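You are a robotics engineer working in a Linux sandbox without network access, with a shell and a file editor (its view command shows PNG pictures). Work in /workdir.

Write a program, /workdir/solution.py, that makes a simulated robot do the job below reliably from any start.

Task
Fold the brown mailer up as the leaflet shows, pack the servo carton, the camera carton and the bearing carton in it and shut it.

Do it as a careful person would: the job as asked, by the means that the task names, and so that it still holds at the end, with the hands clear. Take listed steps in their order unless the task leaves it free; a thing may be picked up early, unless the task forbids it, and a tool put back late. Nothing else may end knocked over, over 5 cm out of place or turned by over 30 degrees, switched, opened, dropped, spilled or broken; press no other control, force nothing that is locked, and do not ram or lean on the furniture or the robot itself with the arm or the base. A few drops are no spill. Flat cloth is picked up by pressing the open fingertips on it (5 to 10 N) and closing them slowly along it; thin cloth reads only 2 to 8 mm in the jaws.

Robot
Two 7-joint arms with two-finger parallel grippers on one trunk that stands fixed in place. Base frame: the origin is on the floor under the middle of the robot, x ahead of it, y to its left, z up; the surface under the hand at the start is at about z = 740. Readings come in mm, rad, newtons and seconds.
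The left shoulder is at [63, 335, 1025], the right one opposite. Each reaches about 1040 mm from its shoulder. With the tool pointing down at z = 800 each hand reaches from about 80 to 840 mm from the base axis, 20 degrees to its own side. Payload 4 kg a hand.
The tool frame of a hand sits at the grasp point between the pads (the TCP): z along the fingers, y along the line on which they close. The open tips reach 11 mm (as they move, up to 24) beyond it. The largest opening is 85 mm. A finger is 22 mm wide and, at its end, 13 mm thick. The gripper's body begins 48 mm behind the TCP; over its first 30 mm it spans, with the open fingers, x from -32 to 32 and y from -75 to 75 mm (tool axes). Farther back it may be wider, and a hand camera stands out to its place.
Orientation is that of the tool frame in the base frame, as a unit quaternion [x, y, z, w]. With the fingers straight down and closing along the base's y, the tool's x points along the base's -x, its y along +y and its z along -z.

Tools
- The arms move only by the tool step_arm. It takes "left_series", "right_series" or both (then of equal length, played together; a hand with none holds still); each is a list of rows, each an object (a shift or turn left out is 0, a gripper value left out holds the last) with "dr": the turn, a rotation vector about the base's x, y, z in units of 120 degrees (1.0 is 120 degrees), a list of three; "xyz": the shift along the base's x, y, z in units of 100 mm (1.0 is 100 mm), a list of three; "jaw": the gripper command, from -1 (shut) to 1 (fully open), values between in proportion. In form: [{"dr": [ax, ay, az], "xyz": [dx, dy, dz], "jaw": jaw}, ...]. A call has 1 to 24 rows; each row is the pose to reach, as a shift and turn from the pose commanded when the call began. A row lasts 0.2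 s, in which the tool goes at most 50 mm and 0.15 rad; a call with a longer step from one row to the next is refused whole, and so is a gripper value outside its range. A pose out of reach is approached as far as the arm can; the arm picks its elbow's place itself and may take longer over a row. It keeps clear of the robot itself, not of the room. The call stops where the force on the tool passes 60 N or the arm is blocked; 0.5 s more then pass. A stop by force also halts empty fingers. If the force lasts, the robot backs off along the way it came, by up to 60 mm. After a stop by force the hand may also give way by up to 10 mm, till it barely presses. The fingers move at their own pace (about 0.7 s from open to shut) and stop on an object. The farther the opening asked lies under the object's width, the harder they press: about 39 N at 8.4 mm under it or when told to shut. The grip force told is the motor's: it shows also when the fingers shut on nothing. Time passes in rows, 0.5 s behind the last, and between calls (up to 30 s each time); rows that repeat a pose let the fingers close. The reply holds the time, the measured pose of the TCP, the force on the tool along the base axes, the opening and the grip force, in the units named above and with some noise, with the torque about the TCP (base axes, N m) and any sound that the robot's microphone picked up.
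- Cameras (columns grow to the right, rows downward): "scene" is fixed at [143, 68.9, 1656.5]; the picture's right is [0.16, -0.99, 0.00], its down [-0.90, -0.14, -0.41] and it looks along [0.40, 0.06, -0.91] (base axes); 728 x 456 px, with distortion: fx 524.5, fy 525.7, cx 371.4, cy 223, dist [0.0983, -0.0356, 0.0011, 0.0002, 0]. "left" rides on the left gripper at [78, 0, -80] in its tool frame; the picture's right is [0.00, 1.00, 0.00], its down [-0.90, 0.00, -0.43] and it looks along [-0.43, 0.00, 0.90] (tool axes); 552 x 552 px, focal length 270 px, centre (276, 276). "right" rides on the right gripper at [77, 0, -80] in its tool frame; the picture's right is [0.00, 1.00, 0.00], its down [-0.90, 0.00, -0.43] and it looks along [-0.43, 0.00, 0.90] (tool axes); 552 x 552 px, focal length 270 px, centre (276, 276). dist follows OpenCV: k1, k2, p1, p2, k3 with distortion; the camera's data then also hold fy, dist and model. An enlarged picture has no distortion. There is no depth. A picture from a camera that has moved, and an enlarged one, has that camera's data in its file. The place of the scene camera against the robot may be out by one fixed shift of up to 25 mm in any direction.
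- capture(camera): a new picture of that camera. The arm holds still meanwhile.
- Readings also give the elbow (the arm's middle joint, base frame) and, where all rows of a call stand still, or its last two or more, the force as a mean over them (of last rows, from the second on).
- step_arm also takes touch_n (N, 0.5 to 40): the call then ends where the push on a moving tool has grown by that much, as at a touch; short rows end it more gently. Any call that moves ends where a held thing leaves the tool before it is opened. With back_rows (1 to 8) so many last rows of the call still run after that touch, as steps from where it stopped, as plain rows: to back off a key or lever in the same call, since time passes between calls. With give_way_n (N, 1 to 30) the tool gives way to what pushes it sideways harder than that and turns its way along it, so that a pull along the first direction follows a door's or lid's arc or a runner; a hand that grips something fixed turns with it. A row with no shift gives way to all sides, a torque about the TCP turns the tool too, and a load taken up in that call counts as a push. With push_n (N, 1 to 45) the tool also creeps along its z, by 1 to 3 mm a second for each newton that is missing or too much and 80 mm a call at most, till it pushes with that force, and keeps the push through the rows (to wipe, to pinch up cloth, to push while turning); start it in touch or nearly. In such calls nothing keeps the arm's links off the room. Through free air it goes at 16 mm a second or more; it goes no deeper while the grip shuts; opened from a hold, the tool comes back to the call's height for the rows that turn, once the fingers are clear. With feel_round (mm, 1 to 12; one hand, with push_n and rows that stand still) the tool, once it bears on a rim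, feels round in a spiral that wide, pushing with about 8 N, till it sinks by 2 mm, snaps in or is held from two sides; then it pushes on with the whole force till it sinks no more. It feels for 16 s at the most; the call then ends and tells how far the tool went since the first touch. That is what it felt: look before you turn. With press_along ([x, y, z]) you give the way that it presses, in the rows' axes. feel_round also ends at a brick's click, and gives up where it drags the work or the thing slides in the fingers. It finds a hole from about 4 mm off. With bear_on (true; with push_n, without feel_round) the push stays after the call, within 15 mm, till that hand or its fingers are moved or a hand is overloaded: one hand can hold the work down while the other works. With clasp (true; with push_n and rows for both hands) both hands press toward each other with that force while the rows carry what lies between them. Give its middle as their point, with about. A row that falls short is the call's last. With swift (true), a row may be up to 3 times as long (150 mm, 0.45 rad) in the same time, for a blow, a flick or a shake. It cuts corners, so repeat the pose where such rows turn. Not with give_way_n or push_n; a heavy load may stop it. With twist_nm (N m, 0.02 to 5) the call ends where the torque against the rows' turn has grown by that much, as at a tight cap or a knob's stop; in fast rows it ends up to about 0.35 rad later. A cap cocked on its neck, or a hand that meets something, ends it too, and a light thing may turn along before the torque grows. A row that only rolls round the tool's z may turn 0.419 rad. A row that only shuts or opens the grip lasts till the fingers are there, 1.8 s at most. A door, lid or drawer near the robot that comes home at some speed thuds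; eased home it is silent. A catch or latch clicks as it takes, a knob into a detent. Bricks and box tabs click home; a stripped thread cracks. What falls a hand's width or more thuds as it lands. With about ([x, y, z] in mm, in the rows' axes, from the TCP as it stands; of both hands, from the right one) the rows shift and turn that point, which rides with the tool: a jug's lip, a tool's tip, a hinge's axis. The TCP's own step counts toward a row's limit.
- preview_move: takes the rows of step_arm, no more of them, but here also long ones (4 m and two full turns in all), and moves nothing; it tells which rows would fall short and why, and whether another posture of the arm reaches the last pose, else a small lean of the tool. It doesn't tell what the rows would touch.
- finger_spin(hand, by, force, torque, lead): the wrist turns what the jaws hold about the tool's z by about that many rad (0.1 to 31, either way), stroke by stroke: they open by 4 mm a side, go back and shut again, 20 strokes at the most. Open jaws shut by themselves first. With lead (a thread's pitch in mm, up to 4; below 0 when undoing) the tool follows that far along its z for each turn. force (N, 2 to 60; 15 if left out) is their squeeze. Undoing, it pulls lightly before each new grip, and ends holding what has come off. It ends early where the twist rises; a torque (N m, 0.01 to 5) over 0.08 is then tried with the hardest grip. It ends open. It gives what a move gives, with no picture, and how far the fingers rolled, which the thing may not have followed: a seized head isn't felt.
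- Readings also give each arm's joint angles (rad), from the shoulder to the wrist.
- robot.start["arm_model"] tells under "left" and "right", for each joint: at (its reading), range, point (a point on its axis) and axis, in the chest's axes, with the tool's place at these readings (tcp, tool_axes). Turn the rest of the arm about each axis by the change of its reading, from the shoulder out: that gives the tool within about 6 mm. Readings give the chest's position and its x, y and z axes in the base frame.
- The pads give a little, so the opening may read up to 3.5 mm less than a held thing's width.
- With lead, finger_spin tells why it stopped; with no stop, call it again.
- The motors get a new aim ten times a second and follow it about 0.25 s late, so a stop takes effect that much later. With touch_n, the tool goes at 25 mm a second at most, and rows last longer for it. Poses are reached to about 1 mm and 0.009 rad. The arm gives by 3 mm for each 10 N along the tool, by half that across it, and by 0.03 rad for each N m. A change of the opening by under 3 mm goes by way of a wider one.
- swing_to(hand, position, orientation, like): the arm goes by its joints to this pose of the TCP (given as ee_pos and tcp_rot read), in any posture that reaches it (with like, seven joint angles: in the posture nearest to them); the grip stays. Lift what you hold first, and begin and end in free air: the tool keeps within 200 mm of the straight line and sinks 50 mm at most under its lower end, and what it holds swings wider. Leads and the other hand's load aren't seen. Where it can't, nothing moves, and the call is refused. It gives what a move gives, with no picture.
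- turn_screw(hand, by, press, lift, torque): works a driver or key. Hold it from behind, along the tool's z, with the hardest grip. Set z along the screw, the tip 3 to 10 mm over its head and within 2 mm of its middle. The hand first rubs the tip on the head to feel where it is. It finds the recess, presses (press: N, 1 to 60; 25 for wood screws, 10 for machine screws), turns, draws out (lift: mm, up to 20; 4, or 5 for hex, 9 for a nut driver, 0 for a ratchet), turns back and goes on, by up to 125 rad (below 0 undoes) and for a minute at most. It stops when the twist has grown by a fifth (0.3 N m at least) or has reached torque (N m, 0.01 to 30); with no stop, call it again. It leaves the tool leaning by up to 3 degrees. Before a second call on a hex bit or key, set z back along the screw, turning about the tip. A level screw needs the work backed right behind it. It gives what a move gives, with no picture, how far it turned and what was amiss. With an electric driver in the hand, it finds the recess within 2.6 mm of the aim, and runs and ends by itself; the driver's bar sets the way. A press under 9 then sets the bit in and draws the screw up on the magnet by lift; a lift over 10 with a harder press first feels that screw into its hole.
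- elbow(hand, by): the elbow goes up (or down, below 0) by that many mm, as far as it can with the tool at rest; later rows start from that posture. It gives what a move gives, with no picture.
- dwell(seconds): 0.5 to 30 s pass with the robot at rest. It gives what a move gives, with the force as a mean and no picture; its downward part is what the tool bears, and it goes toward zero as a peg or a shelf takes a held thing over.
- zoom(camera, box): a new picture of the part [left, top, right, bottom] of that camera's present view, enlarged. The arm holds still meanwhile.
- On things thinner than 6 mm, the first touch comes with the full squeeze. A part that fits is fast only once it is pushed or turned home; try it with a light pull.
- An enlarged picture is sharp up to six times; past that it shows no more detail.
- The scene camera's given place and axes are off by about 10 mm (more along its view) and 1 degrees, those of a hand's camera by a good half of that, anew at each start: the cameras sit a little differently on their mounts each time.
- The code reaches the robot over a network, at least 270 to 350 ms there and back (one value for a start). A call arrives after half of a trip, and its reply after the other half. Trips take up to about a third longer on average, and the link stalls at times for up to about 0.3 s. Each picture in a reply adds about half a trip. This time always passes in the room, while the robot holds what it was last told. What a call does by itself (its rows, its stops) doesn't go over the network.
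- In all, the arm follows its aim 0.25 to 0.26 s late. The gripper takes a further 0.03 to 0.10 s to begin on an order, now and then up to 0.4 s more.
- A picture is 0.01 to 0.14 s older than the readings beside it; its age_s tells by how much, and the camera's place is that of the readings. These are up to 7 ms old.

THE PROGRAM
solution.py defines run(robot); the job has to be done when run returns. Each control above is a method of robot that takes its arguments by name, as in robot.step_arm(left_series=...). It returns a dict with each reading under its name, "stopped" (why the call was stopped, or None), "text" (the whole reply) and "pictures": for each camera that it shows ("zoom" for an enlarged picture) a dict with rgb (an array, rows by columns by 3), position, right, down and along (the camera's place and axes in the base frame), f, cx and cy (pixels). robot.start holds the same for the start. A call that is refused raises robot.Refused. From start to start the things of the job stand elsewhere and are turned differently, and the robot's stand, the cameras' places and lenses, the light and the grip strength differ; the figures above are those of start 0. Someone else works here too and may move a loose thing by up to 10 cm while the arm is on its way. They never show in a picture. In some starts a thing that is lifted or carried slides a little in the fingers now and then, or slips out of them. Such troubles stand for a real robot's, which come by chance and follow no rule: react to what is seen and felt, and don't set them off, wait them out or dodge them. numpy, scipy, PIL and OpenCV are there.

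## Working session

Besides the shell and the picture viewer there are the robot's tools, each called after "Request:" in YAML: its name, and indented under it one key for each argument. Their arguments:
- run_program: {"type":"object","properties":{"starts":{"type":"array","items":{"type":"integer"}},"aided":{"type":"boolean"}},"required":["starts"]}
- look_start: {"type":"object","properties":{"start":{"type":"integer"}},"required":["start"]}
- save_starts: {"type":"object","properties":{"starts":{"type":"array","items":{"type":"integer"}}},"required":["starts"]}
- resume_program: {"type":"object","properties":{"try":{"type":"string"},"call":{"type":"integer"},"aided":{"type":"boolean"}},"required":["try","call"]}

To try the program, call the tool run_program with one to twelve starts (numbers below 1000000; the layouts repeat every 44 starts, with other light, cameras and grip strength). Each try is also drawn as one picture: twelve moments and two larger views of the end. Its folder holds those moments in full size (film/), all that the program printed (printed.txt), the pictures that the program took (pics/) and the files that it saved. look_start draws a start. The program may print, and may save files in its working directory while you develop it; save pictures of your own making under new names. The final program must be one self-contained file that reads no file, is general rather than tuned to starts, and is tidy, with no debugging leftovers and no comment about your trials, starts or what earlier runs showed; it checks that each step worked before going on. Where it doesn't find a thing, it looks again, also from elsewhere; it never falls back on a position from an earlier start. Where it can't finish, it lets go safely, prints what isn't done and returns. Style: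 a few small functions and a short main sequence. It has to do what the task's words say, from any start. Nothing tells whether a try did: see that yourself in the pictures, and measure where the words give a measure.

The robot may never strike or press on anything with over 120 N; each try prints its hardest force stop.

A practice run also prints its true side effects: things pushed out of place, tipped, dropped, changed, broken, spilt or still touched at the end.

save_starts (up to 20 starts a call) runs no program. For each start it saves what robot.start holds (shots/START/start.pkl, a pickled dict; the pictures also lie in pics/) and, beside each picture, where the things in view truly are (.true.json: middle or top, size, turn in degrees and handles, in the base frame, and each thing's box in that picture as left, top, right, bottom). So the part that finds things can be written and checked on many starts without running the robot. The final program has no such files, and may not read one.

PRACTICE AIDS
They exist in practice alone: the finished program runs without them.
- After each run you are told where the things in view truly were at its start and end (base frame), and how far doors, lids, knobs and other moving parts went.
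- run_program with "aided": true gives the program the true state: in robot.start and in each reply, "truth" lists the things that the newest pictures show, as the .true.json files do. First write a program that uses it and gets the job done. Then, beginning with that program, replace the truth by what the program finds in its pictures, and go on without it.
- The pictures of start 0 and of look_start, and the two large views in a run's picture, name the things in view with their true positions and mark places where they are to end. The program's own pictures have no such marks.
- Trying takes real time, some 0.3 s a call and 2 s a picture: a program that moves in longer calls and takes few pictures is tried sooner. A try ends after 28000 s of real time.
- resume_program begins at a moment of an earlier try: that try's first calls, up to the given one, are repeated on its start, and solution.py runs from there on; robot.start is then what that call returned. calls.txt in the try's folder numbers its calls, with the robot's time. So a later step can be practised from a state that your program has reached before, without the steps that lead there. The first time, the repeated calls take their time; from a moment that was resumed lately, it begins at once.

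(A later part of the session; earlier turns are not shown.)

Request:
run_program:
  starts: [11,33,5,1,16,23,38,6,29,14]
  aided: true

```text
start 11: the program ran to its end; ended at 1286 s after 594 calls; force stops 0; side effects: none; picture: runs/074_start11/film.png
truly, at the start (base frame, mm): brown mailer middle [430.0, 94.0, 741.0], turned 93.0 degrees; servo carton middle [550.0, -186.0, 750.0], turned 18.0 degrees; brown mailer inside top [426.0, 94.0, 742.0], turned 93.0 degrees; camera carton middle [359.0, -189.0, 748.0], turned -173.0 degrees; bearing carton middle [459.0, -183.0, 748.0], turned -26.0 degrees; blue lead middle [471.0, -415.0, 742.0]; blue plug middle [578.0, -385.0, 745.0], turned -90.0 degrees; blue plug middle [578.0, -445.0, 745.0], turned -90.0 degrees; brown mailer front wall middle [512.0, 98.0, 741.0], turned to 0.0 degrees (shut 90.0, open 0.0); brown mailer right outer wall middle [425.0, 211.0, 741.0], turned to -0.0 degrees (shut 90.0, open 0.0); red plug middle [579.0, -524.0, 746.0], turned -90.0 degrees; brown mailer right front ear middle [505.0, 204.0, 741.0], turned to -0.0 degrees (shut 90.0, open 0.0); brown mailer back wall middle [349.0, 90.0, 741.0], turned to 0.0 degrees (shut 90.0, open 0.0); brown mailer right wall top middle [423.0, 244.0, 741.0], turned to -0.0 degrees (shut 90.0, open 0.0); brown mailer right back ear middle [346.0, 196.0, 741.0], turned to 0.0 degrees (shut 90.0, open 0.0); brown mailer right inner wall middle [422.0, 276.0, 741.0], turned to -0.0 degrees (shut 90.0, open 0.0)
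truly, at the end (base frame, mm): brown mailer middle [470.0, 143.0, 741.0], turned -78.0 degrees; claw link middle [395.0, 495.0, 757.0], turned -90.0 degrees; pin cap middle [395.0, 418.0, 752.0], turned 90.0 degrees; gear arm middle [460.0, 495.0, 757.0], turned -90.0 degrees; pin cap middle [460.0, 418.0, 752.0], turned 90.0 degrees; brown mailer right wall top middle [488.0, 60.0, 802.0], turned to 86.8 degrees (shut 90.0, open 0.0); brown mailer right front ear middle [459.0, 54.0, 770.0], turned to 89.4 degrees (shut 90.0, open 0.0); parts board middle [510.0, 470.0, 747.0], turned -90.0 degrees; brown mailer right lid wing middle [487.0, 68.0, 778.0], turned to 90.5 degrees (shut 90.0, open 0.0); brown mailer right outer wall middle [488.0, 58.0, 772.0], turned to 89.6 degrees (shut 90.0, open 0.0); brown mailer right inner wall middle [487.0, 64.0, 773.0], turned to 92.5 degrees (shut 90.0, open 0.0); brown mailer left wall top middle [452.0, 226.0, 802.0], turned to 84.6 degrees (shut 90.0, open 0.0); right claw finger middle [582.0, 512.0, 764.0], turned -90.0 degrees; brown mailer lid middle [470.0, 143.0, 801.0], turned to 90.2 degrees (shut 90.0, open 0.0); brown mailer tuck flap middle [422.0, 133.0, 773.0], turned to 89.4 degrees (shut 90.0, open 0.0); brown mailer front wall middle [420.0, 132.0, 771.0], turned to 89.5 degrees (shut 90.0, open 0.0)
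truly, parts that move: brown mailer front wall turns from 90 (shut) to 0 (open) degrees: 0 at the start, 0 to 142.6 on the way, 89.5 at the end; brown mailer right outer wall turns from 90 (shut) to 0 (open) degrees: -0 at the start, -3.4 to 90.5 on the way, 89.6 at the end; brown mailer right front ear turns from 90 (shut) to 0 (open) degrees: -0 at the start, -8.7 to 149.2 on the way, 89.4 at the end; brown mailer back wall turns from 90 (shut) to 0 (open) degrees: 0 at the start, -0.1 to 92.4 on the way, 90.9 at the end; brown mailer right wall top turns from 90 (shut) to 0 (open) degrees: -0 at the start, -3.4 to 90.2 on the way, 86.8 at the end; brown mailer right back ear turns from 90 (shut) to 0 (open) degrees: 0 at the start, -7.8 to 148.4 on the way, 89.5 at the end; brown mailer right inner wall turns from 90 (shut) to 0 (open) degrees: -0 at the start, -0 to 128.6 on the way, 92.5 at the end; brown mailer left inner wall turns from 90 (shut) to 0 (open) degrees: -0 at the start, -0 to 127.8 on the way, 94.7 at the end
The mailer is folded, packed and shut.

start 33: the program ran to its end; ended at 1304 s after 603 calls; force stops 0; side effects: none; picture: runs/074_start33/film.png
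truly, at the start (base frame, mm): brown mailer middle [380.0, 164.0, 741.0], turned -53.0 degrees; servo carton middle [588.0, 31.0, 750.0], turned 139.0 degrees; brown mailer inside top [383.0, 167.0, 742.0], turned -53.0 degrees; camera carton middle [274.0, -95.0, 748.0], turned -125.0 degrees; bearing carton middle [418.0, -82.0, 748.0], turned -117.0 degrees; brown mailer lid middle [508.0, 262.0, 741.0], turned to -0.0 degrees (shut 90.0, open 0.0); blue plug middle [478.0, -285.0, 745.0], turned -90.0 degrees; brown mailer tuck flap middle [570.0, 308.0, 741.0], turned to -0.0 degrees (shut 90.0, open 0.0); brown mailer left lid wing middle [449.0, 341.0, 741.0], turned to 0.0 degrees (shut 90.0, open 0.0); brown mailer back wall middle [445.0, 214.0, 741.0], turned to -0.0 degrees (shut 90.0, open 0.0); brown mailer right lid wing middle [569.0, 183.0, 741.0], turned to 0.0 degrees (shut 90.0, open 0.0); brown mailer left back ear middle [379.0, 297.0, 741.0], turned to 0.0 degrees (shut 90.0, open 0.0); blue plug middle [478.0, -345.0, 745.0], turned -90.0 degrees; brown mailer right back ear middle [508.0, 128.0, 741.0], turned to 0.0 degrees (shut 90.0, open 0.0); leaflet middle [762.0, 244.0, 873.0], turned -93.0 degrees; brown mailer right inner wall middle [490.0, 19.0, 741.0], turned to -0.0 degrees (shut 90.0, open 0.0)
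truly, at the end (base frame, mm): brown mailer middle [498.0, 194.0, 741.0], turned -82.0 degrees; pin cap middle [360.0, 518.0, 752.0], turned 90.0 degrees; pin cap middle [295.0, 518.0, 752.0], turned 90.0 degrees; gear arm middle [360.0, 595.0, 757.0], turned -90.0 degrees; gear cover middle [488.0, 528.0, 756.0], turned -90.0 degrees; parts board middle [410.0, 570.0, 747.0], turned -90.0 degrees; claw link middle [295.0, 595.0, 757.0], turned -90.0 degrees; brown mailer left wall top middle [486.0, 278.0, 802.0], turned to 84.8 degrees (shut 90.0, open 0.0); right claw finger middle [482.0, 612.0, 764.0], turned -90.0 degrees; brown mailer left front ear middle [457.0, 274.0, 770.0], turned to 89.4 degrees (shut 90.0, open 0.0); brown mailer right wall top middle [509.0, 110.0, 802.0], turned to 86.0 degrees (shut 90.0, open 0.0); brown mailer left outer wall middle [486.0, 281.0, 772.0], turned to 89.6 degrees (shut 90.0, open 0.0); brown mailer left inner wall middle [487.0, 274.0, 773.0], turned to 94.4 degrees (shut 90.0, open 0.0); brown mailer right front ear middle [480.0, 107.0, 770.0], turned to 89.4 degrees (shut 90.0, open 0.0); blue plug middle [478.0, -285.0, 745.0], turned -90.0 degrees; blue lead middle [371.0, -315.0, 742.0]
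truly, parts that move: brown mailer lid turns from 90 (shut) to 0 (open) degrees: -0 at the start, -0.1 to 91.3 on the way, 91 at the end; brown mailer tuck flap turns from 90 (shut) to 0 (open) degrees: -0 at the start, -35.4 to 113.8 on the way, 88.6 at the end; brown mailer left lid wing turns from 90 (shut) to 0 (open) degrees: 0 at the start, 0 to 161.8 on the way, 89 at the end; brown mailer back wall turns from 90 (shut) to 0 (open) degrees: -0 at the start, -0.1 to 92.4 on the way, 91.2 at the end; brown mailer right lid wing turns from 90 (shut) to 0 (open) degrees: 0 at the start, 0 to 162 on the way, 89.1 at the end; brown mailer left back ear turns from 90 (shut) to 0 (open) degrees: 0 at the start, -1 to 146 on the way, 89.4 at the end; brown mailer right back ear turns from 90 (shut) to 0 (open) degrees: 0 at the start, -8.3 to 147.9 on the way, 89.5 at the end; brown mailer right inner wall turns from 90 (shut) to 0 (open) degrees: -0 at the start, -0 to 129.4 on the way, 93.3 at the end
The mailer is folded, packed and shut.

start 5: the program ran to its end; ended at 1314 s after 622 calls; force stops 0; side effects: none; picture: runs/074_start5/film.png
truly, at the start (base frame, mm): brown mailer middle [410.0, 283.0, 741.0], turned -107.0 degrees; servo carton middle [442.0, -26.0, 750.0], turned -147.0 degrees; brown mailer inside top [413.0, 282.0, 742.0], turned -107.0 degrees; camera carton middle [710.0, -7.0, 748.0], turned 25.0 degrees; bearing carton middle [563.0, 28.0, 748.0], turned -55.0 degrees; brown mailer left back ear middle [517.0, 362.0, 741.0], turned to 0.0 degrees (shut 90.0, open 0.0); brown mailer left outer wall middle [444.0, 396.0, 741.0], turned to -0.0 degrees (shut 90.0, open 0.0); brown mailer left wall top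 middle [453.0, 427.0, 741.0], turned to -0.0 degrees (shut 90.0, open 0.0); brown mailer left lid wing middle [594.0, 332.0, 741.0], turned to 0.0 degrees (shut 90.0, open 0.0); brown mailer left inner wall middle [462.0, 458.0, 741.0], turned to -0.0 degrees (shut 90.0, open 0.0); brown mailer back wall middle [488.0, 260.0, 741.0], turned to -0.0 degrees (shut 90.0, open 0.0); brown mailer lid middle [564.0, 237.0, 741.0], turned to -0.0 degrees (shut 90.0, open 0.0); brown mailer left front ear middle [364.0, 408.0, 741.0], turned to -0.0 degrees (shut 90.0, open 0.0); brown mailer front wall middle [332.0, 307.0, 741.0], turned to 0.0 degrees (shut 90.0, open 0.0); gear cover middle [538.0, 578.0, 756.0], turned -90.0 degrees; brown mailer tuck flap middle [638.0, 214.0, 741.0], turned to -0.0 degrees (shut 90.0, open 0.0)
truly, at the end (base frame, mm): brown mailer middle [498.0, 194.0, 741.0], turned -82.0 degrees; pin cap middle [345.0, 568.0, 752.0], turned 90.0 degrees; pin cap middle [410.0, 568.0, 752.0], turned 90.0 degrees; brown mailer left wall top middle [487.0, 277.0, 802.0], turned to 84.1 degrees (shut 90.0, open 0.0); claw link middle [345.0, 645.0, 757.0], turned -90.0 degrees; brown mailer left front ear middle [459.0, 273.0, 770.0], turned to 89.5 degrees (shut 90.0, open 0.0); parts board middle [460.0, 620.0, 747.0], turned -90.0 degrees; blue lead middle [421.0, -265.0, 742.0]; brown mailer left outer wall middle [487.0, 280.0, 772.0], turned to 89.6 degrees (shut 90.0, open 0.0); brown mailer right wall top middle [509.0, 110.0, 802.0], turned to 88.7 degrees (shut 90.0, open 0.0); gear cover middle [538.0, 578.0, 756.0], turned -90.0 degrees; brown mailer left lid wing middle [490.0, 270.0, 778.0], turned to 91.9 degrees (shut 90.0, open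 0.0); brown mailer left inner wall middle [488.0, 274.0, 773.0], turned to 95.2 degrees (shut 90.0, open 0.0); brown mailer right front ear middle [481.0, 106.0, 770.0], turned to 89.4 degrees (shut 90.0, open 0.0); blue plug middle [529.0, -235.0, 745.0], turned -90.0 degrees; brown mailer right outer wall middle [510.0, 107.0, 772.0], turned to 89.5 degrees (shut 90.0, open 0.0)
truly, parts that move: brown mailer left back ear turns from 90 (shut) to 0 (open) degrees: 0 at the start, -1.2 to 150.7 on the way, 91.1 at the end; brown mailer left outer wall turns from 90 (shut) to 0 (open) degrees: -0 at the start, -0 to 90.6 on the way, 89.6 at the end; brown mailer left wall top turns from 90 (shut) to 0 (open) degrees: -0 at the start, -3.4 to 88.4 on the way, 84.1 at the end; brown mailer left lid wing turns from 90 (shut) to 0 (open) degrees: 0 at the start, 0 to 165.1 on the way, 91.9 at the end; brown mailer left inner wall turns from 90 (shut) to 0 (open) degrees: -0 at the start, -0 to 125.9 on the way, 95.2 at the end; brown mailer back wall turns from 90 (shut) to 0 (open) degrees: -0 at the start, -0.1 to 92.4 on the way, 90.1 at the end; brown mailer lid turns from 90 (shut) to 0 (open) degrees: -0 at the start, -0 to 91.3 on the way, 91.2 at the end; brown mailer left front ear turns from 90 (shut) to 0 (open) degrees: -0 at the start, -10.9 to 153.1 on the way, 89.5 at the end
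The mailer is folded, packed and shut.

start 1: the program ran to its end; ended at 1315 s after 601 calls; force stops 0; side effects: none; picture: runs/074_start1/film.png
truly, at the start (base frame, mm): brown mailer middle [362.0, 41.0, 741.0], turned -60.0 degrees; servo carton middle [616.0, -171.0, 750.0], turned -77.0 degrees; brown mailer inside top [365.0, 43.0, 742.0], turned -60.0 degrees; camera carton middle [364.0, -217.0, 748.0], turned 135.0 degrees; bearing carton middle [640.0, -253.0, 748.0], turned 41.0 degrees; blue plug middle [529.0, -435.0, 745.0], turned -90.0 degrees; blue plug middle [529.0, -495.0, 745.0], turned -90.0 degrees; blue lead middle [421.0, -465.0, 742.0]; red plug middle [529.0, -574.0, 746.0], turned -90.0 degrees; brown mailer right lid wing middle [552.0, 36.0, 741.0], turned to 0.0 degrees (shut 90.0, open 0.0); brown mailer lid middle [501.0, 122.0, 741.0], turned to -0.0 degrees (shut 90.0, open 0.0); brown mailer right inner wall middle [453.0, -117.0, 741.0], turned to -0.0 degrees (shut 90.0, open 0.0); brown mailer right back ear middle [484.0, -11.0, 741.0], turned to 0.0 degrees (shut 90.0, open 0.0); brown mailer tuck flap middle [568.0, 160.0, 741.0], turned to -0.0 degrees (shut 90.0, open 0.0); brown mailer back wall middle [432.0, 82.0, 741.0], turned to -0.0 degrees (shut 90.0, open 0.0); leaflet middle [800.0, 31.0, 873.0], turned -87.0 degrees
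truly, at the end (base frame, mm): brown mailer middle [474.0, 102.0, 741.0], turned -78.0 degrees; claw link middle [345.0, 445.0, 757.0], turned -90.0 degrees; gear arm middle [410.0, 445.0, 757.0], turned -90.0 degrees; brown mailer right wall top middle [492.0, 20.0, 802.0], turned to 85.3 degrees (shut 90.0, open 0.0); pin cap middle [345.0, 368.0, 752.0], turned 90.0 degrees; pin cap middle [410.0, 368.0, 752.0], turned 90.0 degrees; brown mailer right front ear middle [465.0, 14.0, 769.0], turned to 89.5 degrees (shut 90.0, open 0.0); parts board middle [460.0, 420.0, 747.0], turned -90.0 degrees; brown mailer right lid wing middle [493.0, 28.0, 778.0], turned to 90.9 degrees (shut 90.0, open 0.0); brown mailer right outer wall middle [493.0, 17.0, 772.0], turned to 89.6 degrees (shut 90.0, open 0.0); brown mailer right inner wall middle [492.0, 23.0, 773.0], turned to 94.0 degrees (shut 90.0, open 0.0); right claw finger middle [532.0, 462.0, 764.0], turned -90.0 degrees; brown mailer lid middle [476.0, 103.0, 800.0], turned to 92.7 degrees (shut 90.0, open 0.0); brown mailer front wall middle [425.0, 92.0, 771.0], turned to 91.2 degrees (shut 90.0, open 0.0); brown mailer tuck flap middle [427.0, 92.0, 771.0], turned to 86.8 degrees (shut 90.0, open 0.0); gear cover middle [538.0, 378.0, 756.0], turned -90.0 degrees
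truly, parts that move: brown mailer right lid wing turns from 90 (shut) to 0 (open) degrees: 0 at the start, -1.5 to 165.3 on the way, 90.9 at the end; brown mailer lid turns from 90 (shut) to 0 (open) degrees: -0 at the start, -4.3 to 92.8 on the way, 92.7 at the end; brown mailer right inner wall turns from 90 (shut) to 0 (open) degrees: -0 at the start, -0 to 125.7 on the way, 94 at the end; brown mailer right back ear turns from 90 (shut) to 0 (open) degrees: 0 at the start, -7.7 to 148.2 on the way, 89.4 at the end; brown mailer tuck flap turns from 90 (shut) to 0 (open) degrees: -0 at the start, -36.4 to 116.8 on the way, 86.8 at the end; brown mailer back wall turns from 90 (shut) to 0 (open) degrees: -0 at the start, -0.1 to 141.7 on the way, 89.2 at the end; brown mailer right front ear turns from 90 (shut) to 0 (open) degrees: -0 at the start, -6.6 to 146.8 on the way, 89.5 at the end; brown mailer right outer wall turns from 90 (shut) to 0 (open) degrees: -0 at the start, -2.3 to 90.5 on the way, 89.6 at the end
slide_aside: the mailer has been moved
The mailer is folded, packed and shut.

start 16: the program ran to its end; ended at 1293 s after 595 calls; force stops 0; side effects: none; picture: runs/074_start16/film.png
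truly, at the start (base frame, mm): brown mailer middle [404.0, 81.0, 741.0], turned -103.0 degrees; servo carton middle [379.0, -197.0, 750.0], turned -92.0 degrees; brown mailer inside top [408.0, 80.0, 742.0], turned -103.0 degrees; camera carton middle [460.0, -168.0, 748.0], turned 91.0 degrees; bearing carton middle [558.0, -230.0, 748.0], turned -104.0 degrees; brown mailer left outer wall middle [431.0, 195.0, 741.0], turned to -0.0 degrees (shut 90.0, open 0.0); brown mailer left wall top middle [439.0, 227.0, 741.0], turned to -0.0 degrees (shut 90.0, open 0.0); brown mailer left back ear middle [507.0, 166.0, 741.0], turned to 0.0 degrees (shut 90.0, open 0.0); brown mailer left front ear middle [351.0, 203.0, 741.0], turned to -0.0 degrees (shut 90.0, open 0.0); brown mailer left inner wall middle [447.0, 259.0, 741.0], turned to -0.0 degrees (shut 90.0, open 0.0); brown mailer back wall middle [483.0, 62.0, 741.0], turned to -0.0 degrees (shut 90.0, open 0.0); brown mailer front wall middle [325.0, 100.0, 741.0], turned to 0.0 degrees (shut 90.0, open 0.0); blue plug middle [529.0, -435.0, 745.0], turned -90.0 degrees; brown mailer left lid wing middle [585.0, 140.0, 741.0], turned to 0.0 degrees (shut 90.0, open 0.0); brown mailer lid middle [561.0, 43.0, 741.0], turned to -0.0 degrees (shut 90.0, open 0.0); blue lead middle [421.0, -465.0, 742.0]
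truly, at the end (base frame, mm): brown mailer middle [470.0, 107.0, 741.0], turned -76.0 degrees; claw link middle [345.0, 445.0, 757.0], turned -90.0 degrees; gear arm middle [410.0, 445.0, 757.0], turned -90.0 degrees; brown mailer right wall top middle [490.0, 25.0, 802.0], turned to 85.3 degrees (shut 90.0, open 0.0); pin cap middle [345.0, 368.0, 752.0], turned 90.0 degrees; pin cap middle [410.0, 368.0, 752.0], turned 90.0 degrees; brown mailer right front ear middle [462.0, 18.0, 770.0], turned to 89.5 degrees (shut 90.0, open 0.0); parts board middle [460.0, 420.0, 747.0], turned -90.0 degrees; brown mailer right lid wing middle [489.0, 32.0, 779.0], turned to 89.7 degrees (shut 90.0, open 0.0); brown mailer right outer wall middle [491.0, 22.0, 772.0], turned to 89.6 degrees (shut 90.0, open 0.0); brown mailer right inner wall middle [489.0, 28.0, 773.0], turned to 94.0 degrees (shut 90.0, open 0.0); right claw finger middle [532.0, 462.0, 764.0], turned -90.0 degrees; brown mailer lid middle [471.0, 108.0, 801.0], turned to 90.7 degrees (shut 90.0, open 0.0); brown mailer tuck flap middle [423.0, 96.0, 773.0], turned to 88.9 degrees (shut 90.0, open 0.0); brown mailer front wall middle [421.0, 95.0, 771.0], turned to 90.3 degrees (shut 90.0, open 0.0); gear cover middle [538.0, 378.0, 756.0], turned -90.0 degrees
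truly, parts that move: brown mailer left outer wall turns from 90 (shut) to 0 (open) degrees: -0 at the start, -0 to 90.6 on the way, 89.6 at the end; brown mailer left wall top turns from 90 (shut) to 0 (open) degrees: -0 at the start, -3.5 to 87.3 on the way, 86.4 at the end; brown mailer left back ear turns from 90 (shut) to 0 (open) degrees: 0 at the start, -1.3 to 146.7 on the way, 89.5 at the end; brown mailer left front ear turns from 90 (shut) to 0 (open) degrees: -0 at the start, -10 to 143.2 on the way, 89.4 at the end; brown mailer left inner wall turns from 90 (shut) to 0 (open) degrees: -0 at the start, -0 to 126.4 on the way, 92.9 at the end; brown mailer back wall turns from 90 (shut) to 0 (open) degrees: -0 at the start, -0.1 to 91.3 on the way, 90.1 at the end; brown mailer front wall turns from 90 (shut) to 0 (open) degrees: 0 at the start, 0 to 143.2 on the way, 90.3 at the end; brown mailer left lid wing turns from 90 (shut) to 0 (open) degrees: 0 at the start, 0 to 162.6 on the way, 91.3 at the end
The mailer is folded, packed and shut.

start 23: the program ran to its end; ended at 1272 s after 595 calls; force stops 0; side effects: none; picture: runs/074_start23/film.png
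truly, at the start (base frame, mm): brown mailer middle [438.0, 60.0, 741.0], turned -85.0 degrees; servo carton middle [554.0, -95.0, 750.0], turned 123.0 degrees; brown mailer inside top [442.0, 61.0, 742.0], turned -85.0 degrees; camera carton middle [341.0, -119.0, 748.0], turned 94.0 degrees; bearing carton middle [658.0, -139.0, 748.0], turned -28.0 degrees; blue plug middle [528.0, -385.0, 745.0], turned -90.0 degrees; blue plug middle [528.0, -445.0, 745.0], turned -90.0 degrees; brown mailer right inner wall middle [453.0, -122.0, 741.0], turned to -0.0 degrees (shut 90.0, open 0.0); blue lead middle [421.0, -415.0, 742.0]; brown mailer right wall top middle [450.0, -90.0, 741.0], turned to -0.0 degrees (shut 90.0, open 0.0); brown mailer right back ear middle [526.0, -39.0, 741.0], turned to 0.0 degrees (shut 90.0, open 0.0); brown mailer left outer wall middle [428.0, 178.0, 741.0], turned to -0.0 degrees (shut 90.0, open 0.0); brown mailer left wall top middle [426.0, 211.0, 741.0], turned to -0.0 degrees (shut 90.0, open 0.0); brown mailer left inner wall middle [423.0, 243.0, 741.0], turned to -0.0 degrees (shut 90.0, open 0.0); brown mailer right outer wall middle [447.0, -57.0, 741.0], turned to -0.0 degrees (shut 90.0, open 0.0); brown mailer right lid wing middle [607.0, -26.0, 741.0], turned to 0.0 degrees (shut 90.0, open 0.0)
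truly, at the end (base frame, mm): brown mailer middle [470.0, 140.0, 741.0], turned -77.0 degrees; claw link middle [345.0, 495.0, 757.0], turned -90.0 degrees; gear arm middle [410.0, 495.0, 757.0], turned -90.0 degrees; pin cap middle [345.0, 418.0, 752.0], turned 90.0 degrees; pin cap middle [410.0, 418.0, 752.0], turned 90.0 degrees; parts board middle [460.0, 470.0, 747.0], turned -90.0 degrees; brown mailer right wall top middle [489.0, 58.0, 802.0], turned to 86.3 degrees (shut 90.0, open 0.0); brown mailer right front ear middle [461.0, 52.0, 770.0], turned to 89.4 degrees (shut 90.0, open 0.0); right claw finger middle [532.0, 512.0, 764.0], turned -90.0 degrees; brown mailer right outer wall middle [489.0, 55.0, 772.0], turned to 89.6 degrees (shut 90.0, open 0.0); gear cover middle [538.0, 428.0, 756.0], turned -90.0 degrees; brown mailer right lid wing middle [489.0, 65.0, 777.0], turned to 90.5 degrees (shut 90.0, open 0.0); brown mailer right inner wall middle [488.0, 61.0, 773.0], turned to 93.0 degrees (shut 90.0, open 0.0); brown mailer left wall top middle [452.0, 223.0, 802.0], turned to 87.9 degrees (shut 90.0, open 0.0); brown mailer lid middle [471.0, 141.0, 800.0], turned to 92.1 degrees (shut 90.0, open 0.0); brown mailer front wall middle [420.0, 129.0, 771.0], turned to 90.2 degrees (shut 90.0, open 0.0)
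truly, parts that move: brown mailer right inner wall turns from 90 (shut) to 0 (open) degrees: -0 at the start, -0 to 127 on the way, 93 at the end; brown mailer right wall top turns from 90 (shut) to 0 (open) degrees: -0 at the start, -3.6 to 90.5 on the way, 86.3 at the end; brown mailer right back ear turns from 90 (shut) to 0 (open) degrees: 0 at the start, -8.1 to 147.7 on the way, 89.5 at the end; brown mailer left outer wall turns from 90 (shut) to 0 (open) degrees: -0 at the start, -0.1 to 90.5 on the way, 89.5 at the end; brown mailer left wall top turns from 90 (shut) to 0 (open) degrees: -0 at the start, -3.6 to 88.6 on the way, 87.9 at the end; brown mailer left inner wall turns from 90 (shut) to 0 (open) degrees: -0 at the start, -0 to 126.5 on the way, 91.4 at the end; brown mailer right outer wall turns from 90 (shut) to 0 (open) degrees: -0 at the start, -3.9 to 90.6 on the way, 89.6 at the end; brown mailer right lid wing turns from 90 (shut) to 0 (open) degrees: 0 at the start, 0 to 163.7 on the way, 90.5 at the end
The mailer is folded, packed and shut.

start 38: the program ran to its end; ended at 1323 s after 614 calls; force stops 1, the hardest at 60 N; side effects: none; picture: runs/074_start38/film.png
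truly, at the start (base frame, mm): brown mailer middle [447.0, 71.0, 741.0], turned -74.0 degrees; servo carton middle [470.0, -198.0, 750.0], turned -14.0 degrees; brown mailer inside top [450.0, 72.0, 742.0], turned -74.0 degrees; camera carton middle [765.0, -127.0, 748.0], turned 114.0 degrees; bearing carton middle [591.0, -87.0, 748.0], turned -78.0 degrees; brown mailer left back ear middle [493.0, 196.0, 741.0], turned to 0.0 degrees (shut 90.0, open 0.0); brown mailer left lid wing middle [574.0, 212.0, 741.0], turned to 0.0 degrees (shut 90.0, open 0.0); brown mailer left outer wall middle [413.0, 184.0, 741.0], turned to -0.0 degrees (shut 90.0, open 0.0); brown mailer left wall top middle [404.0, 216.0, 741.0], turned to -0.0 degrees (shut 90.0, open 0.0); brown mailer back wall middle [525.0, 94.0, 741.0], turned to -0.0 degrees (shut 90.0, open 0.0); brown mailer left inner wall middle [395.0, 247.0, 741.0], turned to -0.0 degrees (shut 90.0, open 0.0); brown mailer lid middle [602.0, 117.0, 741.0], turned to -0.0 degrees (shut 90.0, open 0.0); brown mailer left front ear middle [340.0, 151.0, 741.0], turned to -0.0 degrees (shut 90.0, open 0.0); brown mailer tuck flap middle [675.0, 138.0, 741.0], turned to -0.0 degrees (shut 90.0, open 0.0); blue lead middle [471.0, -415.0, 742.0]; blue plug middle [579.0, -385.0, 745.0], turned -90.0 degrees
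truly, at the end (base frame, mm): brown mailer middle [475.0, 135.0, 741.0], turned -78.0 degrees; claw link middle [395.0, 495.0, 757.0], turned -90.0 degrees; pin cap middle [395.0, 418.0, 752.0], turned 90.0 degrees; gear arm middle [460.0, 495.0, 757.0], turned -90.0 degrees; pin cap middle [460.0, 418.0, 752.0], turned 90.0 degrees; brown mailer right wall top middle [493.0, 52.0, 802.0], turned to 87.7 degrees (shut 90.0, open 0.0); brown mailer right front ear middle [464.0, 46.0, 770.0], turned to 89.4 degrees (shut 90.0, open 0.0); parts board middle [510.0, 470.0, 747.0], turned -90.0 degrees; brown mailer right outer wall middle [493.0, 49.0, 772.0], turned to 89.6 degrees (shut 90.0, open 0.0); brown mailer right lid wing middle [492.0, 60.0, 778.0], turned to 91.5 degrees (shut 90.0, open 0.0); brown mailer right inner wall middle [492.0, 55.0, 773.0], turned to 91.7 degrees (shut 90.0, open 0.0); brown mailer lid middle [476.0, 135.0, 800.0], turned to 91.5 degrees (shut 90.0, open 0.0); right claw finger middle [582.0, 512.0, 764.0], turned -90.0 degrees; brown mailer front wall middle [425.0, 124.0, 771.0], turned to 90.0 degrees (shut 90.0, open 0.0); brown mailer tuck flap middle [428.0, 125.0, 771.0], turned to 88.0 degrees (shut 90.0, open 0.0); brown mailer left wall top middle [458.0, 217.0, 802.0], turned to 84.5 degrees (shut 90.0, open 0.0)
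truly, parts that move: brown mailer left back ear turns from 90 (shut) to 0 (open) degrees: 0 at the start, -1 to 147.5 on the way, 89.4 at the end; brown mailer left lid wing turns from 90 (shut) to 0 (open) degrees: 0 at the start, 0 to 164.5 on the way, 90.9 at the end; brown mailer left outer wall turns from 90 (shut) to 0 (open) degrees: -0 at the start, -0.1 to 90.9 on the way, 89.6 at the end; brown mailer left wall top turns from 90 (shut) to 0 (open) degrees: -0 at the start, -3 to 87.6 on the way, 84.5 at the end; brown mailer back wall turns from 90 (shut) to 0 (open) degrees: -0 at the start, -0.1 to 92.4 on the way, 90.4 at the end; brown mailer left inner wall turns from 90 (shut) to 0 (open) degrees: -0 at the start, -0 to 126.9 on the way, 94.8 at the end; brown mailer lid turns from 90 (shut) to 0 (open) degrees: -0 at the start, -0.1 to 91.6 on the way, 91.5 at the end; brown mailer left front ear turns from 90 (shut) to 0 (open) degrees: -0 at the start, -6.6 to 149.4 on the way, 89.4 at the end
The mailer is folded, packed and shut.

start 6: the program ran to its end; ended at 1367 s after 609 calls; force stops 0; side effects: none; picture: runs/074_start6/film.png
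truly, at the start (base frame, mm): brown mailer middle [476.0, 219.0, 741.0], turned -91.0 degrees; servo carton middle [699.0, -88.0, 750.0], turned 88.0 degrees; brown mailer inside top [480.0, 219.0, 742.0], turned -91.0 degrees; camera carton middle [507.0, -50.0, 748.0], turned -112.0 degrees; bearing carton middle [627.0, 29.0, 748.0], turned -56.0 degrees; brown mailer left outer wall middle [479.0, 336.0, 741.0], turned to -0.0 degrees (shut 90.0, open 0.0); brown mailer back wall middle [558.0, 217.0, 741.0], turned to -0.0 degrees (shut 90.0, open 0.0); brown mailer front wall middle [395.0, 221.0, 741.0], turned to 0.0 degrees (shut 90.0, open 0.0); brown mailer left back ear middle [559.0, 323.0, 741.0], turned to 0.0 degrees (shut 90.0, open 0.0); brown mailer left front ear middle [399.0, 327.0, 741.0], turned to -0.0 degrees (shut 90.0, open 0.0); brown mailer left wall top middle [480.0, 369.0, 741.0], turned to -0.0 degrees (shut 90.0, open 0.0); brown mailer left inner wall middle [481.0, 401.0, 741.0], turned to -0.0 degrees (shut 90.0, open 0.0); brown mailer right outer wall middle [473.0, 101.0, 741.0], turned to -0.0 degrees (shut 90.0, open 0.0); brown mailer right back ear middle [554.0, 110.0, 741.0], turned to 0.0 degrees (shut 90.0, open 0.0); brown mailer lid middle [638.0, 215.0, 741.0], turned to -0.0 degrees (shut 90.0, open 0.0); brown mailer right front ear middle [394.0, 114.0, 741.0], turned to -0.0 degrees (shut 90.0, open 0.0)
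truly, at the end (base frame, mm): brown mailer middle [498.0, 193.0, 741.0], turned -83.0 degrees; pin cap middle [445.0, 568.0, 752.0], turned 90.0 degrees; brown mailer left wall top middle [487.0, 277.0, 802.0], turned to 82.8 degrees (shut 90.0, open 0.0); pin cap middle [510.0, 568.0, 752.0], turned 90.0 degrees; brown mailer left front ear middle [459.0, 273.0, 770.0], turned to 89.5 degrees (shut 90.0, open 0.0); claw link middle [445.0, 645.0, 757.0], turned -90.0 degrees; brown mailer left outer wall middle [487.0, 279.0, 772.0], turned to 89.6 degrees (shut 90.0, open 0.0); brown mailer right wall top middle [509.0, 109.0, 802.0], turned to 86.9 degrees (shut 90.0, open 0.0); brown mailer left lid wing middle [489.0, 269.0, 778.0], turned to 91.4 degrees (shut 90.0, open 0.0); brown mailer left inner wall middle [488.0, 273.0, 773.0], turned to 96.5 degrees (shut 90.0, open 0.0); brown mailer right front ear middle [480.0, 105.0, 770.0], turned to 89.5 degrees (shut 90.0, open 0.0); brown mailer right outer wall middle [509.0, 106.0, 772.0], turned to 89.6 degrees (shut 90.0, open 0.0); gear arm middle [510.0, 645.0, 757.0], turned -90.0 degrees; brown mailer right lid wing middle [509.0, 117.0, 778.0], turned to 91.4 degrees (shut 90.0, open 0.0); brown mailer right inner wall middle [508.0, 112.0, 773.0], turned to 92.4 degrees (shut 90.0, open 0.0); blue lead middle [521.0, -265.0, 742.0]
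truly, parts that move: brown mailer left outer wall turns from 90 (shut) to 0 (open) degrees: -0 at the start, -0.1 to 90.5 on the way, 89.6 at the end; brown mailer back wall turns from 90 (shut) to 0 (open) degrees: -0 at the start, -0.1 to 92.4 on the way, 90.1 at the end; brown mailer front wall turns from 90 (shut) to 0 (open) degrees: 0 at the start, 0 to 141.3 on the way, 90.3 at the end; brown mailer left back ear turns from 90 (shut) to 0 (open) degrees: 0 at the start, -1.1 to 145.3 on the way, 91.1 at the end; brown mailer left front ear turns from 90 (shut) to 0 (open) degrees: -0 at the start, -6.6 to 158.6 on the way, 89.5 at the end; brown mailer left wall top turns from 90 (shut) to 0 (open) degrees: -0 at the start, -3.3 to 86.9 on the way, 82.8 at the end; brown mailer left inner wall turns from 90 (shut) to 0 (open) degrees: -0 at the start, -0 to 126.6 on the way, 96.5 at the end; brown mailer right outer wall turns from 90 (shut) to 0 (open) degrees: -0 at the start, -5.9 to 90.6 on the way, 89.6 at the end
The mailer is folded, packed and shut.

start 29: the program ran to its end; ended at 1342 s after 594 calls; force stops 0; side effects: none; picture: runs/074_start29/film.png
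truly, at the start (base frame, mm): brown mailer middle [532.0, 154.0, 741.0], turned -168.0 degrees; servo carton middle [631.0, -133.0, 750.0], turned -45.0 degrees; brown mailer inside top [533.0, 150.0, 742.0], turned -168.0 degrees; camera carton middle [621.0, -231.0, 748.0], turned 53.0 degrees; bearing carton middle [714.0, -181.0, 748.0], turned 63.0 degrees; brown mailer front wall middle [515.0, 234.0, 741.0], turned to 0.0 degrees (shut 90.0, open 0.0); brown mailer right front ear middle [411.0, 211.0, 741.0], turned to -0.0 degrees (shut 90.0, open 0.0); brown mailer tuck flap middle [581.0, -79.0, 741.0], turned to -0.0 degrees (shut 90.0, open 0.0); brown mailer right outer wall middle [417.0, 130.0, 741.0], turned to -0.0 degrees (shut 90.0, open 0.0); brown mailer left front ear middle [620.0, 255.0, 741.0], turned to -0.0 degrees (shut 90.0, open 0.0); brown mailer right wall top middle [385.0, 123.0, 741.0], turned to -0.0 degrees (shut 90.0, open 0.0); brown mailer right lid wing middle [468.0, -25.0, 741.0], turned to 0.0 degrees (shut 90.0, open 0.0); brown mailer left outer wall middle [647.0, 179.0, 741.0], turned to -0.0 degrees (shut 90.0, open 0.0); pin cap middle [510.0, 418.0, 752.0], turned 90.0 degrees; brown mailer back wall middle [549.0, 74.0, 741.0], turned to -0.0 degrees (shut 90.0, open 0.0); pin cap middle [445.0, 418.0, 752.0], turned 90.0 degrees
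truly, at the end (base frame, mm): brown mailer middle [473.0, 138.0, 741.0], turned -80.0 degrees; claw link middle [445.0, 495.0, 757.0], turned -90.0 degrees; pin cap middle [445.0, 418.0, 752.0], turned 90.0 degrees; brown mailer right wall top middle [488.0, 55.0, 802.0], turned to 87.6 degrees (shut 90.0, open 0.0); gear arm middle [510.0, 495.0, 757.0], turned -90.0 degrees; brown mailer right front ear middle [459.0, 50.0, 770.0], turned to 89.4 degrees (shut 90.0, open 0.0); pin cap middle [510.0, 418.0, 752.0], turned 90.0 degrees; brown mailer right lid wing middle [487.0, 62.0, 778.0], turned to 90.0 degrees (shut 90.0, open 0.0); brown mailer right outer wall middle [488.0, 52.0, 772.0], turned to 89.6 degrees (shut 90.0, open 0.0); brown mailer right inner wall middle [487.0, 58.0, 773.0], turned to 91.7 degrees (shut 90.0, open 0.0); brown mailer lid middle [473.0, 138.0, 800.0], turned to 91.4 degrees (shut 90.0, open 0.0); parts board middle [560.0, 470.0, 747.0], turned -90.0 degrees; brown mailer front wall middle [422.0, 129.0, 771.0], turned to 89.7 degrees (shut 90.0, open 0.0); brown mailer left wall top middle [458.0, 221.0, 802.0], turned to 83.9 degrees (shut 90.0, open 0.0); brown mailer tuck flap middle [425.0, 130.0, 771.0], turned to 88.2 degrees (shut 90.0, open 0.0); brown mailer left outer wall middle [457.0, 224.0, 772.0], turned to 89.6 degrees (shut 90.0, open 0.0)
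truly, parts that move: brown mailer front wall turns from 90 (shut) to 0 (open) degrees: 0 at the start, 0 to 142.2 on the way, 89.7 at the end; brown mailer right front ear turns from 90 (shut) to 0 (open) degrees: -0 at the start, -11.2 to 147.5 on the way, 89.4 at the end; brown mailer tuck flap turns from 90 (shut) to 0 (open) degrees: -0 at the start, -36.5 to 118.7 on the way, 88.2 at the end; brown mailer right outer wall turns from 90 (shut) to 0 (open) degrees: -0 at the start, -2.4 to 90.6 on the way, 89.6 at the end; brown mailer left front ear turns from 90 (shut) to 0 (open) degrees: -0 at the start, -7.8 to 148.3 on the way, 89.4 at the end; brown mailer right wall top turns from 90 (shut) to 0 (open) degrees: -0 at the start, -3.2 to 90.1 on the way, 87.6 at the end; brown mailer right lid wing turns from 90 (shut) to 0 (open) degrees: 0 at the start, 0 to 162.6 on the way, 90 at the end; brown mailer left outer wall turns from 90 (shut) to 0 (open) degrees: -0 at the start, -0 to 90.5 on the way, 89.6 at the end
The mailer is folded, packed and shut.

start 14: the program ran to its end; ended at 1346 s after 615 calls; force stops 0; side effects: none; picture: runs/074_start14/film.png
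truly, at the start (base frame, mm): brown mailer middle [423.0, 299.0, 741.0], turned -109.0 degrees; servo carton middle [405.0, -16.0, 750.0], turned -57.0 degrees; brown mailer inside top [427.0, 298.0, 742.0], turned -109.0 degrees; camera carton middle [483.0, -92.0, 748.0], turned 90.0 degrees; bearing carton middle [542.0, -15.0, 748.0], turned 90.0 degrees; gear cover middle [538.0, 578.0, 756.0], turned -90.0 degrees; brown mailer left inner wall middle [484.0, 472.0, 741.0], turned to -0.0 degrees (shut 90.0, open 0.0); brown mailer left wall top middle [473.0, 441.0, 741.0], turned to -0.0 degrees (shut 90.0, open 0.0); pin cap middle [410.0, 568.0, 752.0], turned 90.0 degrees; brown mailer left outer wall middle [462.0, 410.0, 741.0], turned to -0.0 degrees (shut 90.0, open 0.0); brown mailer left back ear middle [534.0, 373.0, 741.0], turned to 0.0 degrees (shut 90.0, open 0.0); parts board middle [460.0, 620.0, 747.0], turned -90.0 degrees; right claw finger middle [532.0, 662.0, 764.0], turned -90.0 degrees; brown mailer left front ear middle [383.0, 426.0, 741.0], turned to -0.0 degrees (shut 90.0, open 0.0); gear arm middle [410.0, 645.0, 757.0], turned -90.0 degrees; pin cap middle [345.0, 568.0, 752.0], turned 90.0 degrees
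truly, at the end (base frame, mm): brown mailer middle [497.0, 192.0, 741.0], turned -82.0 degrees; pin cap middle [345.0, 568.0, 752.0], turned 90.0 degrees; brown mailer left wall top middle [486.0, 275.0, 802.0], turned to 86.1 degrees (shut 90.0, open 0.0); claw link middle [345.0, 645.0, 757.0], turned -90.0 degrees; parts board middle [460.0, 620.0, 747.0], turned -90.0 degrees; blue lead middle [421.0, -265.0, 742.0]; brown mailer right wall top middle [509.0, 108.0, 802.0], turned to 86.5 degrees (shut 90.0, open 0.0); gear cover middle [538.0, 578.0, 756.0], turned -90.0 degrees; brown mailer left front ear middle [457.0, 271.0, 770.0], turned to 89.4 degrees (shut 90.0, open 0.0); brown mailer left outer wall middle [486.0, 278.0, 772.0], turned to 89.6 degrees (shut 90.0, open 0.0); brown mailer left lid wing middle [488.0, 268.0, 778.0], turned to 89.5 degrees (shut 90.0, open 0.0); brown mailer left inner wall middle [487.0, 272.0, 773.0], turned to 93.2 degrees (shut 90.0, open 0.0); brown mailer right front ear middle [480.0, 104.0, 770.0], turned to 89.4 degrees (shut 90.0, open 0.0); blue plug middle [529.0, -235.0, 745.0], turned -90.0 degrees; brown mailer right outer wall middle [509.0, 105.0, 772.0], turned to 89.6 degrees (shut 90.0, open 0.0); brown mailer right lid wing middle [508.0, 115.0, 778.0], turned to 90.6 degrees (shut 90.0, open 0.0)
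truly, parts that move: brown mailer left inner wall turns from 90 (shut) to 0 (open) degrees: -0 at the start, -0 to 125.5 on the way, 93.2 at the end; brown mailer left wall top turns from 90 (shut) to 0 (open) degrees: -0 at the start, -2.9 to 88.4 on the way, 86.1 at the end; brown mailer left outer wall turns from 90 (shut) to 0 (open) degrees: -0 at the start, -0.1 to 90.6 on the way, 89.6 at the end; brown mailer left back ear turns from 90 (shut) to 0 (open) degrees: 0 at the start, -0.9 to 149 on the way, 89.4 at the end; brown mailer left front ear turns from 90 (shut) to 0 (open) degrees: -0 at the start, -6.6 to 146.2 on the way, 89.4 at the end; brown mailer front wall turns from 90 (shut) to 0 (open) degrees: 0 at the start, 0 to 141.4 on the way, 89.2 at the end; brown mailer right outer wall turns from 90 (shut) to 0 (open) degrees: -0 at the start, -2.8 to 90.5 on the way, 89.6 at the end; brown mailer right back ear turns from 90 (shut) to 0 (open) degrees: 0 at the start, -7.6 to 149.6 on the way, 89.5 at the end
The mailer is folded, packed and shut.
```

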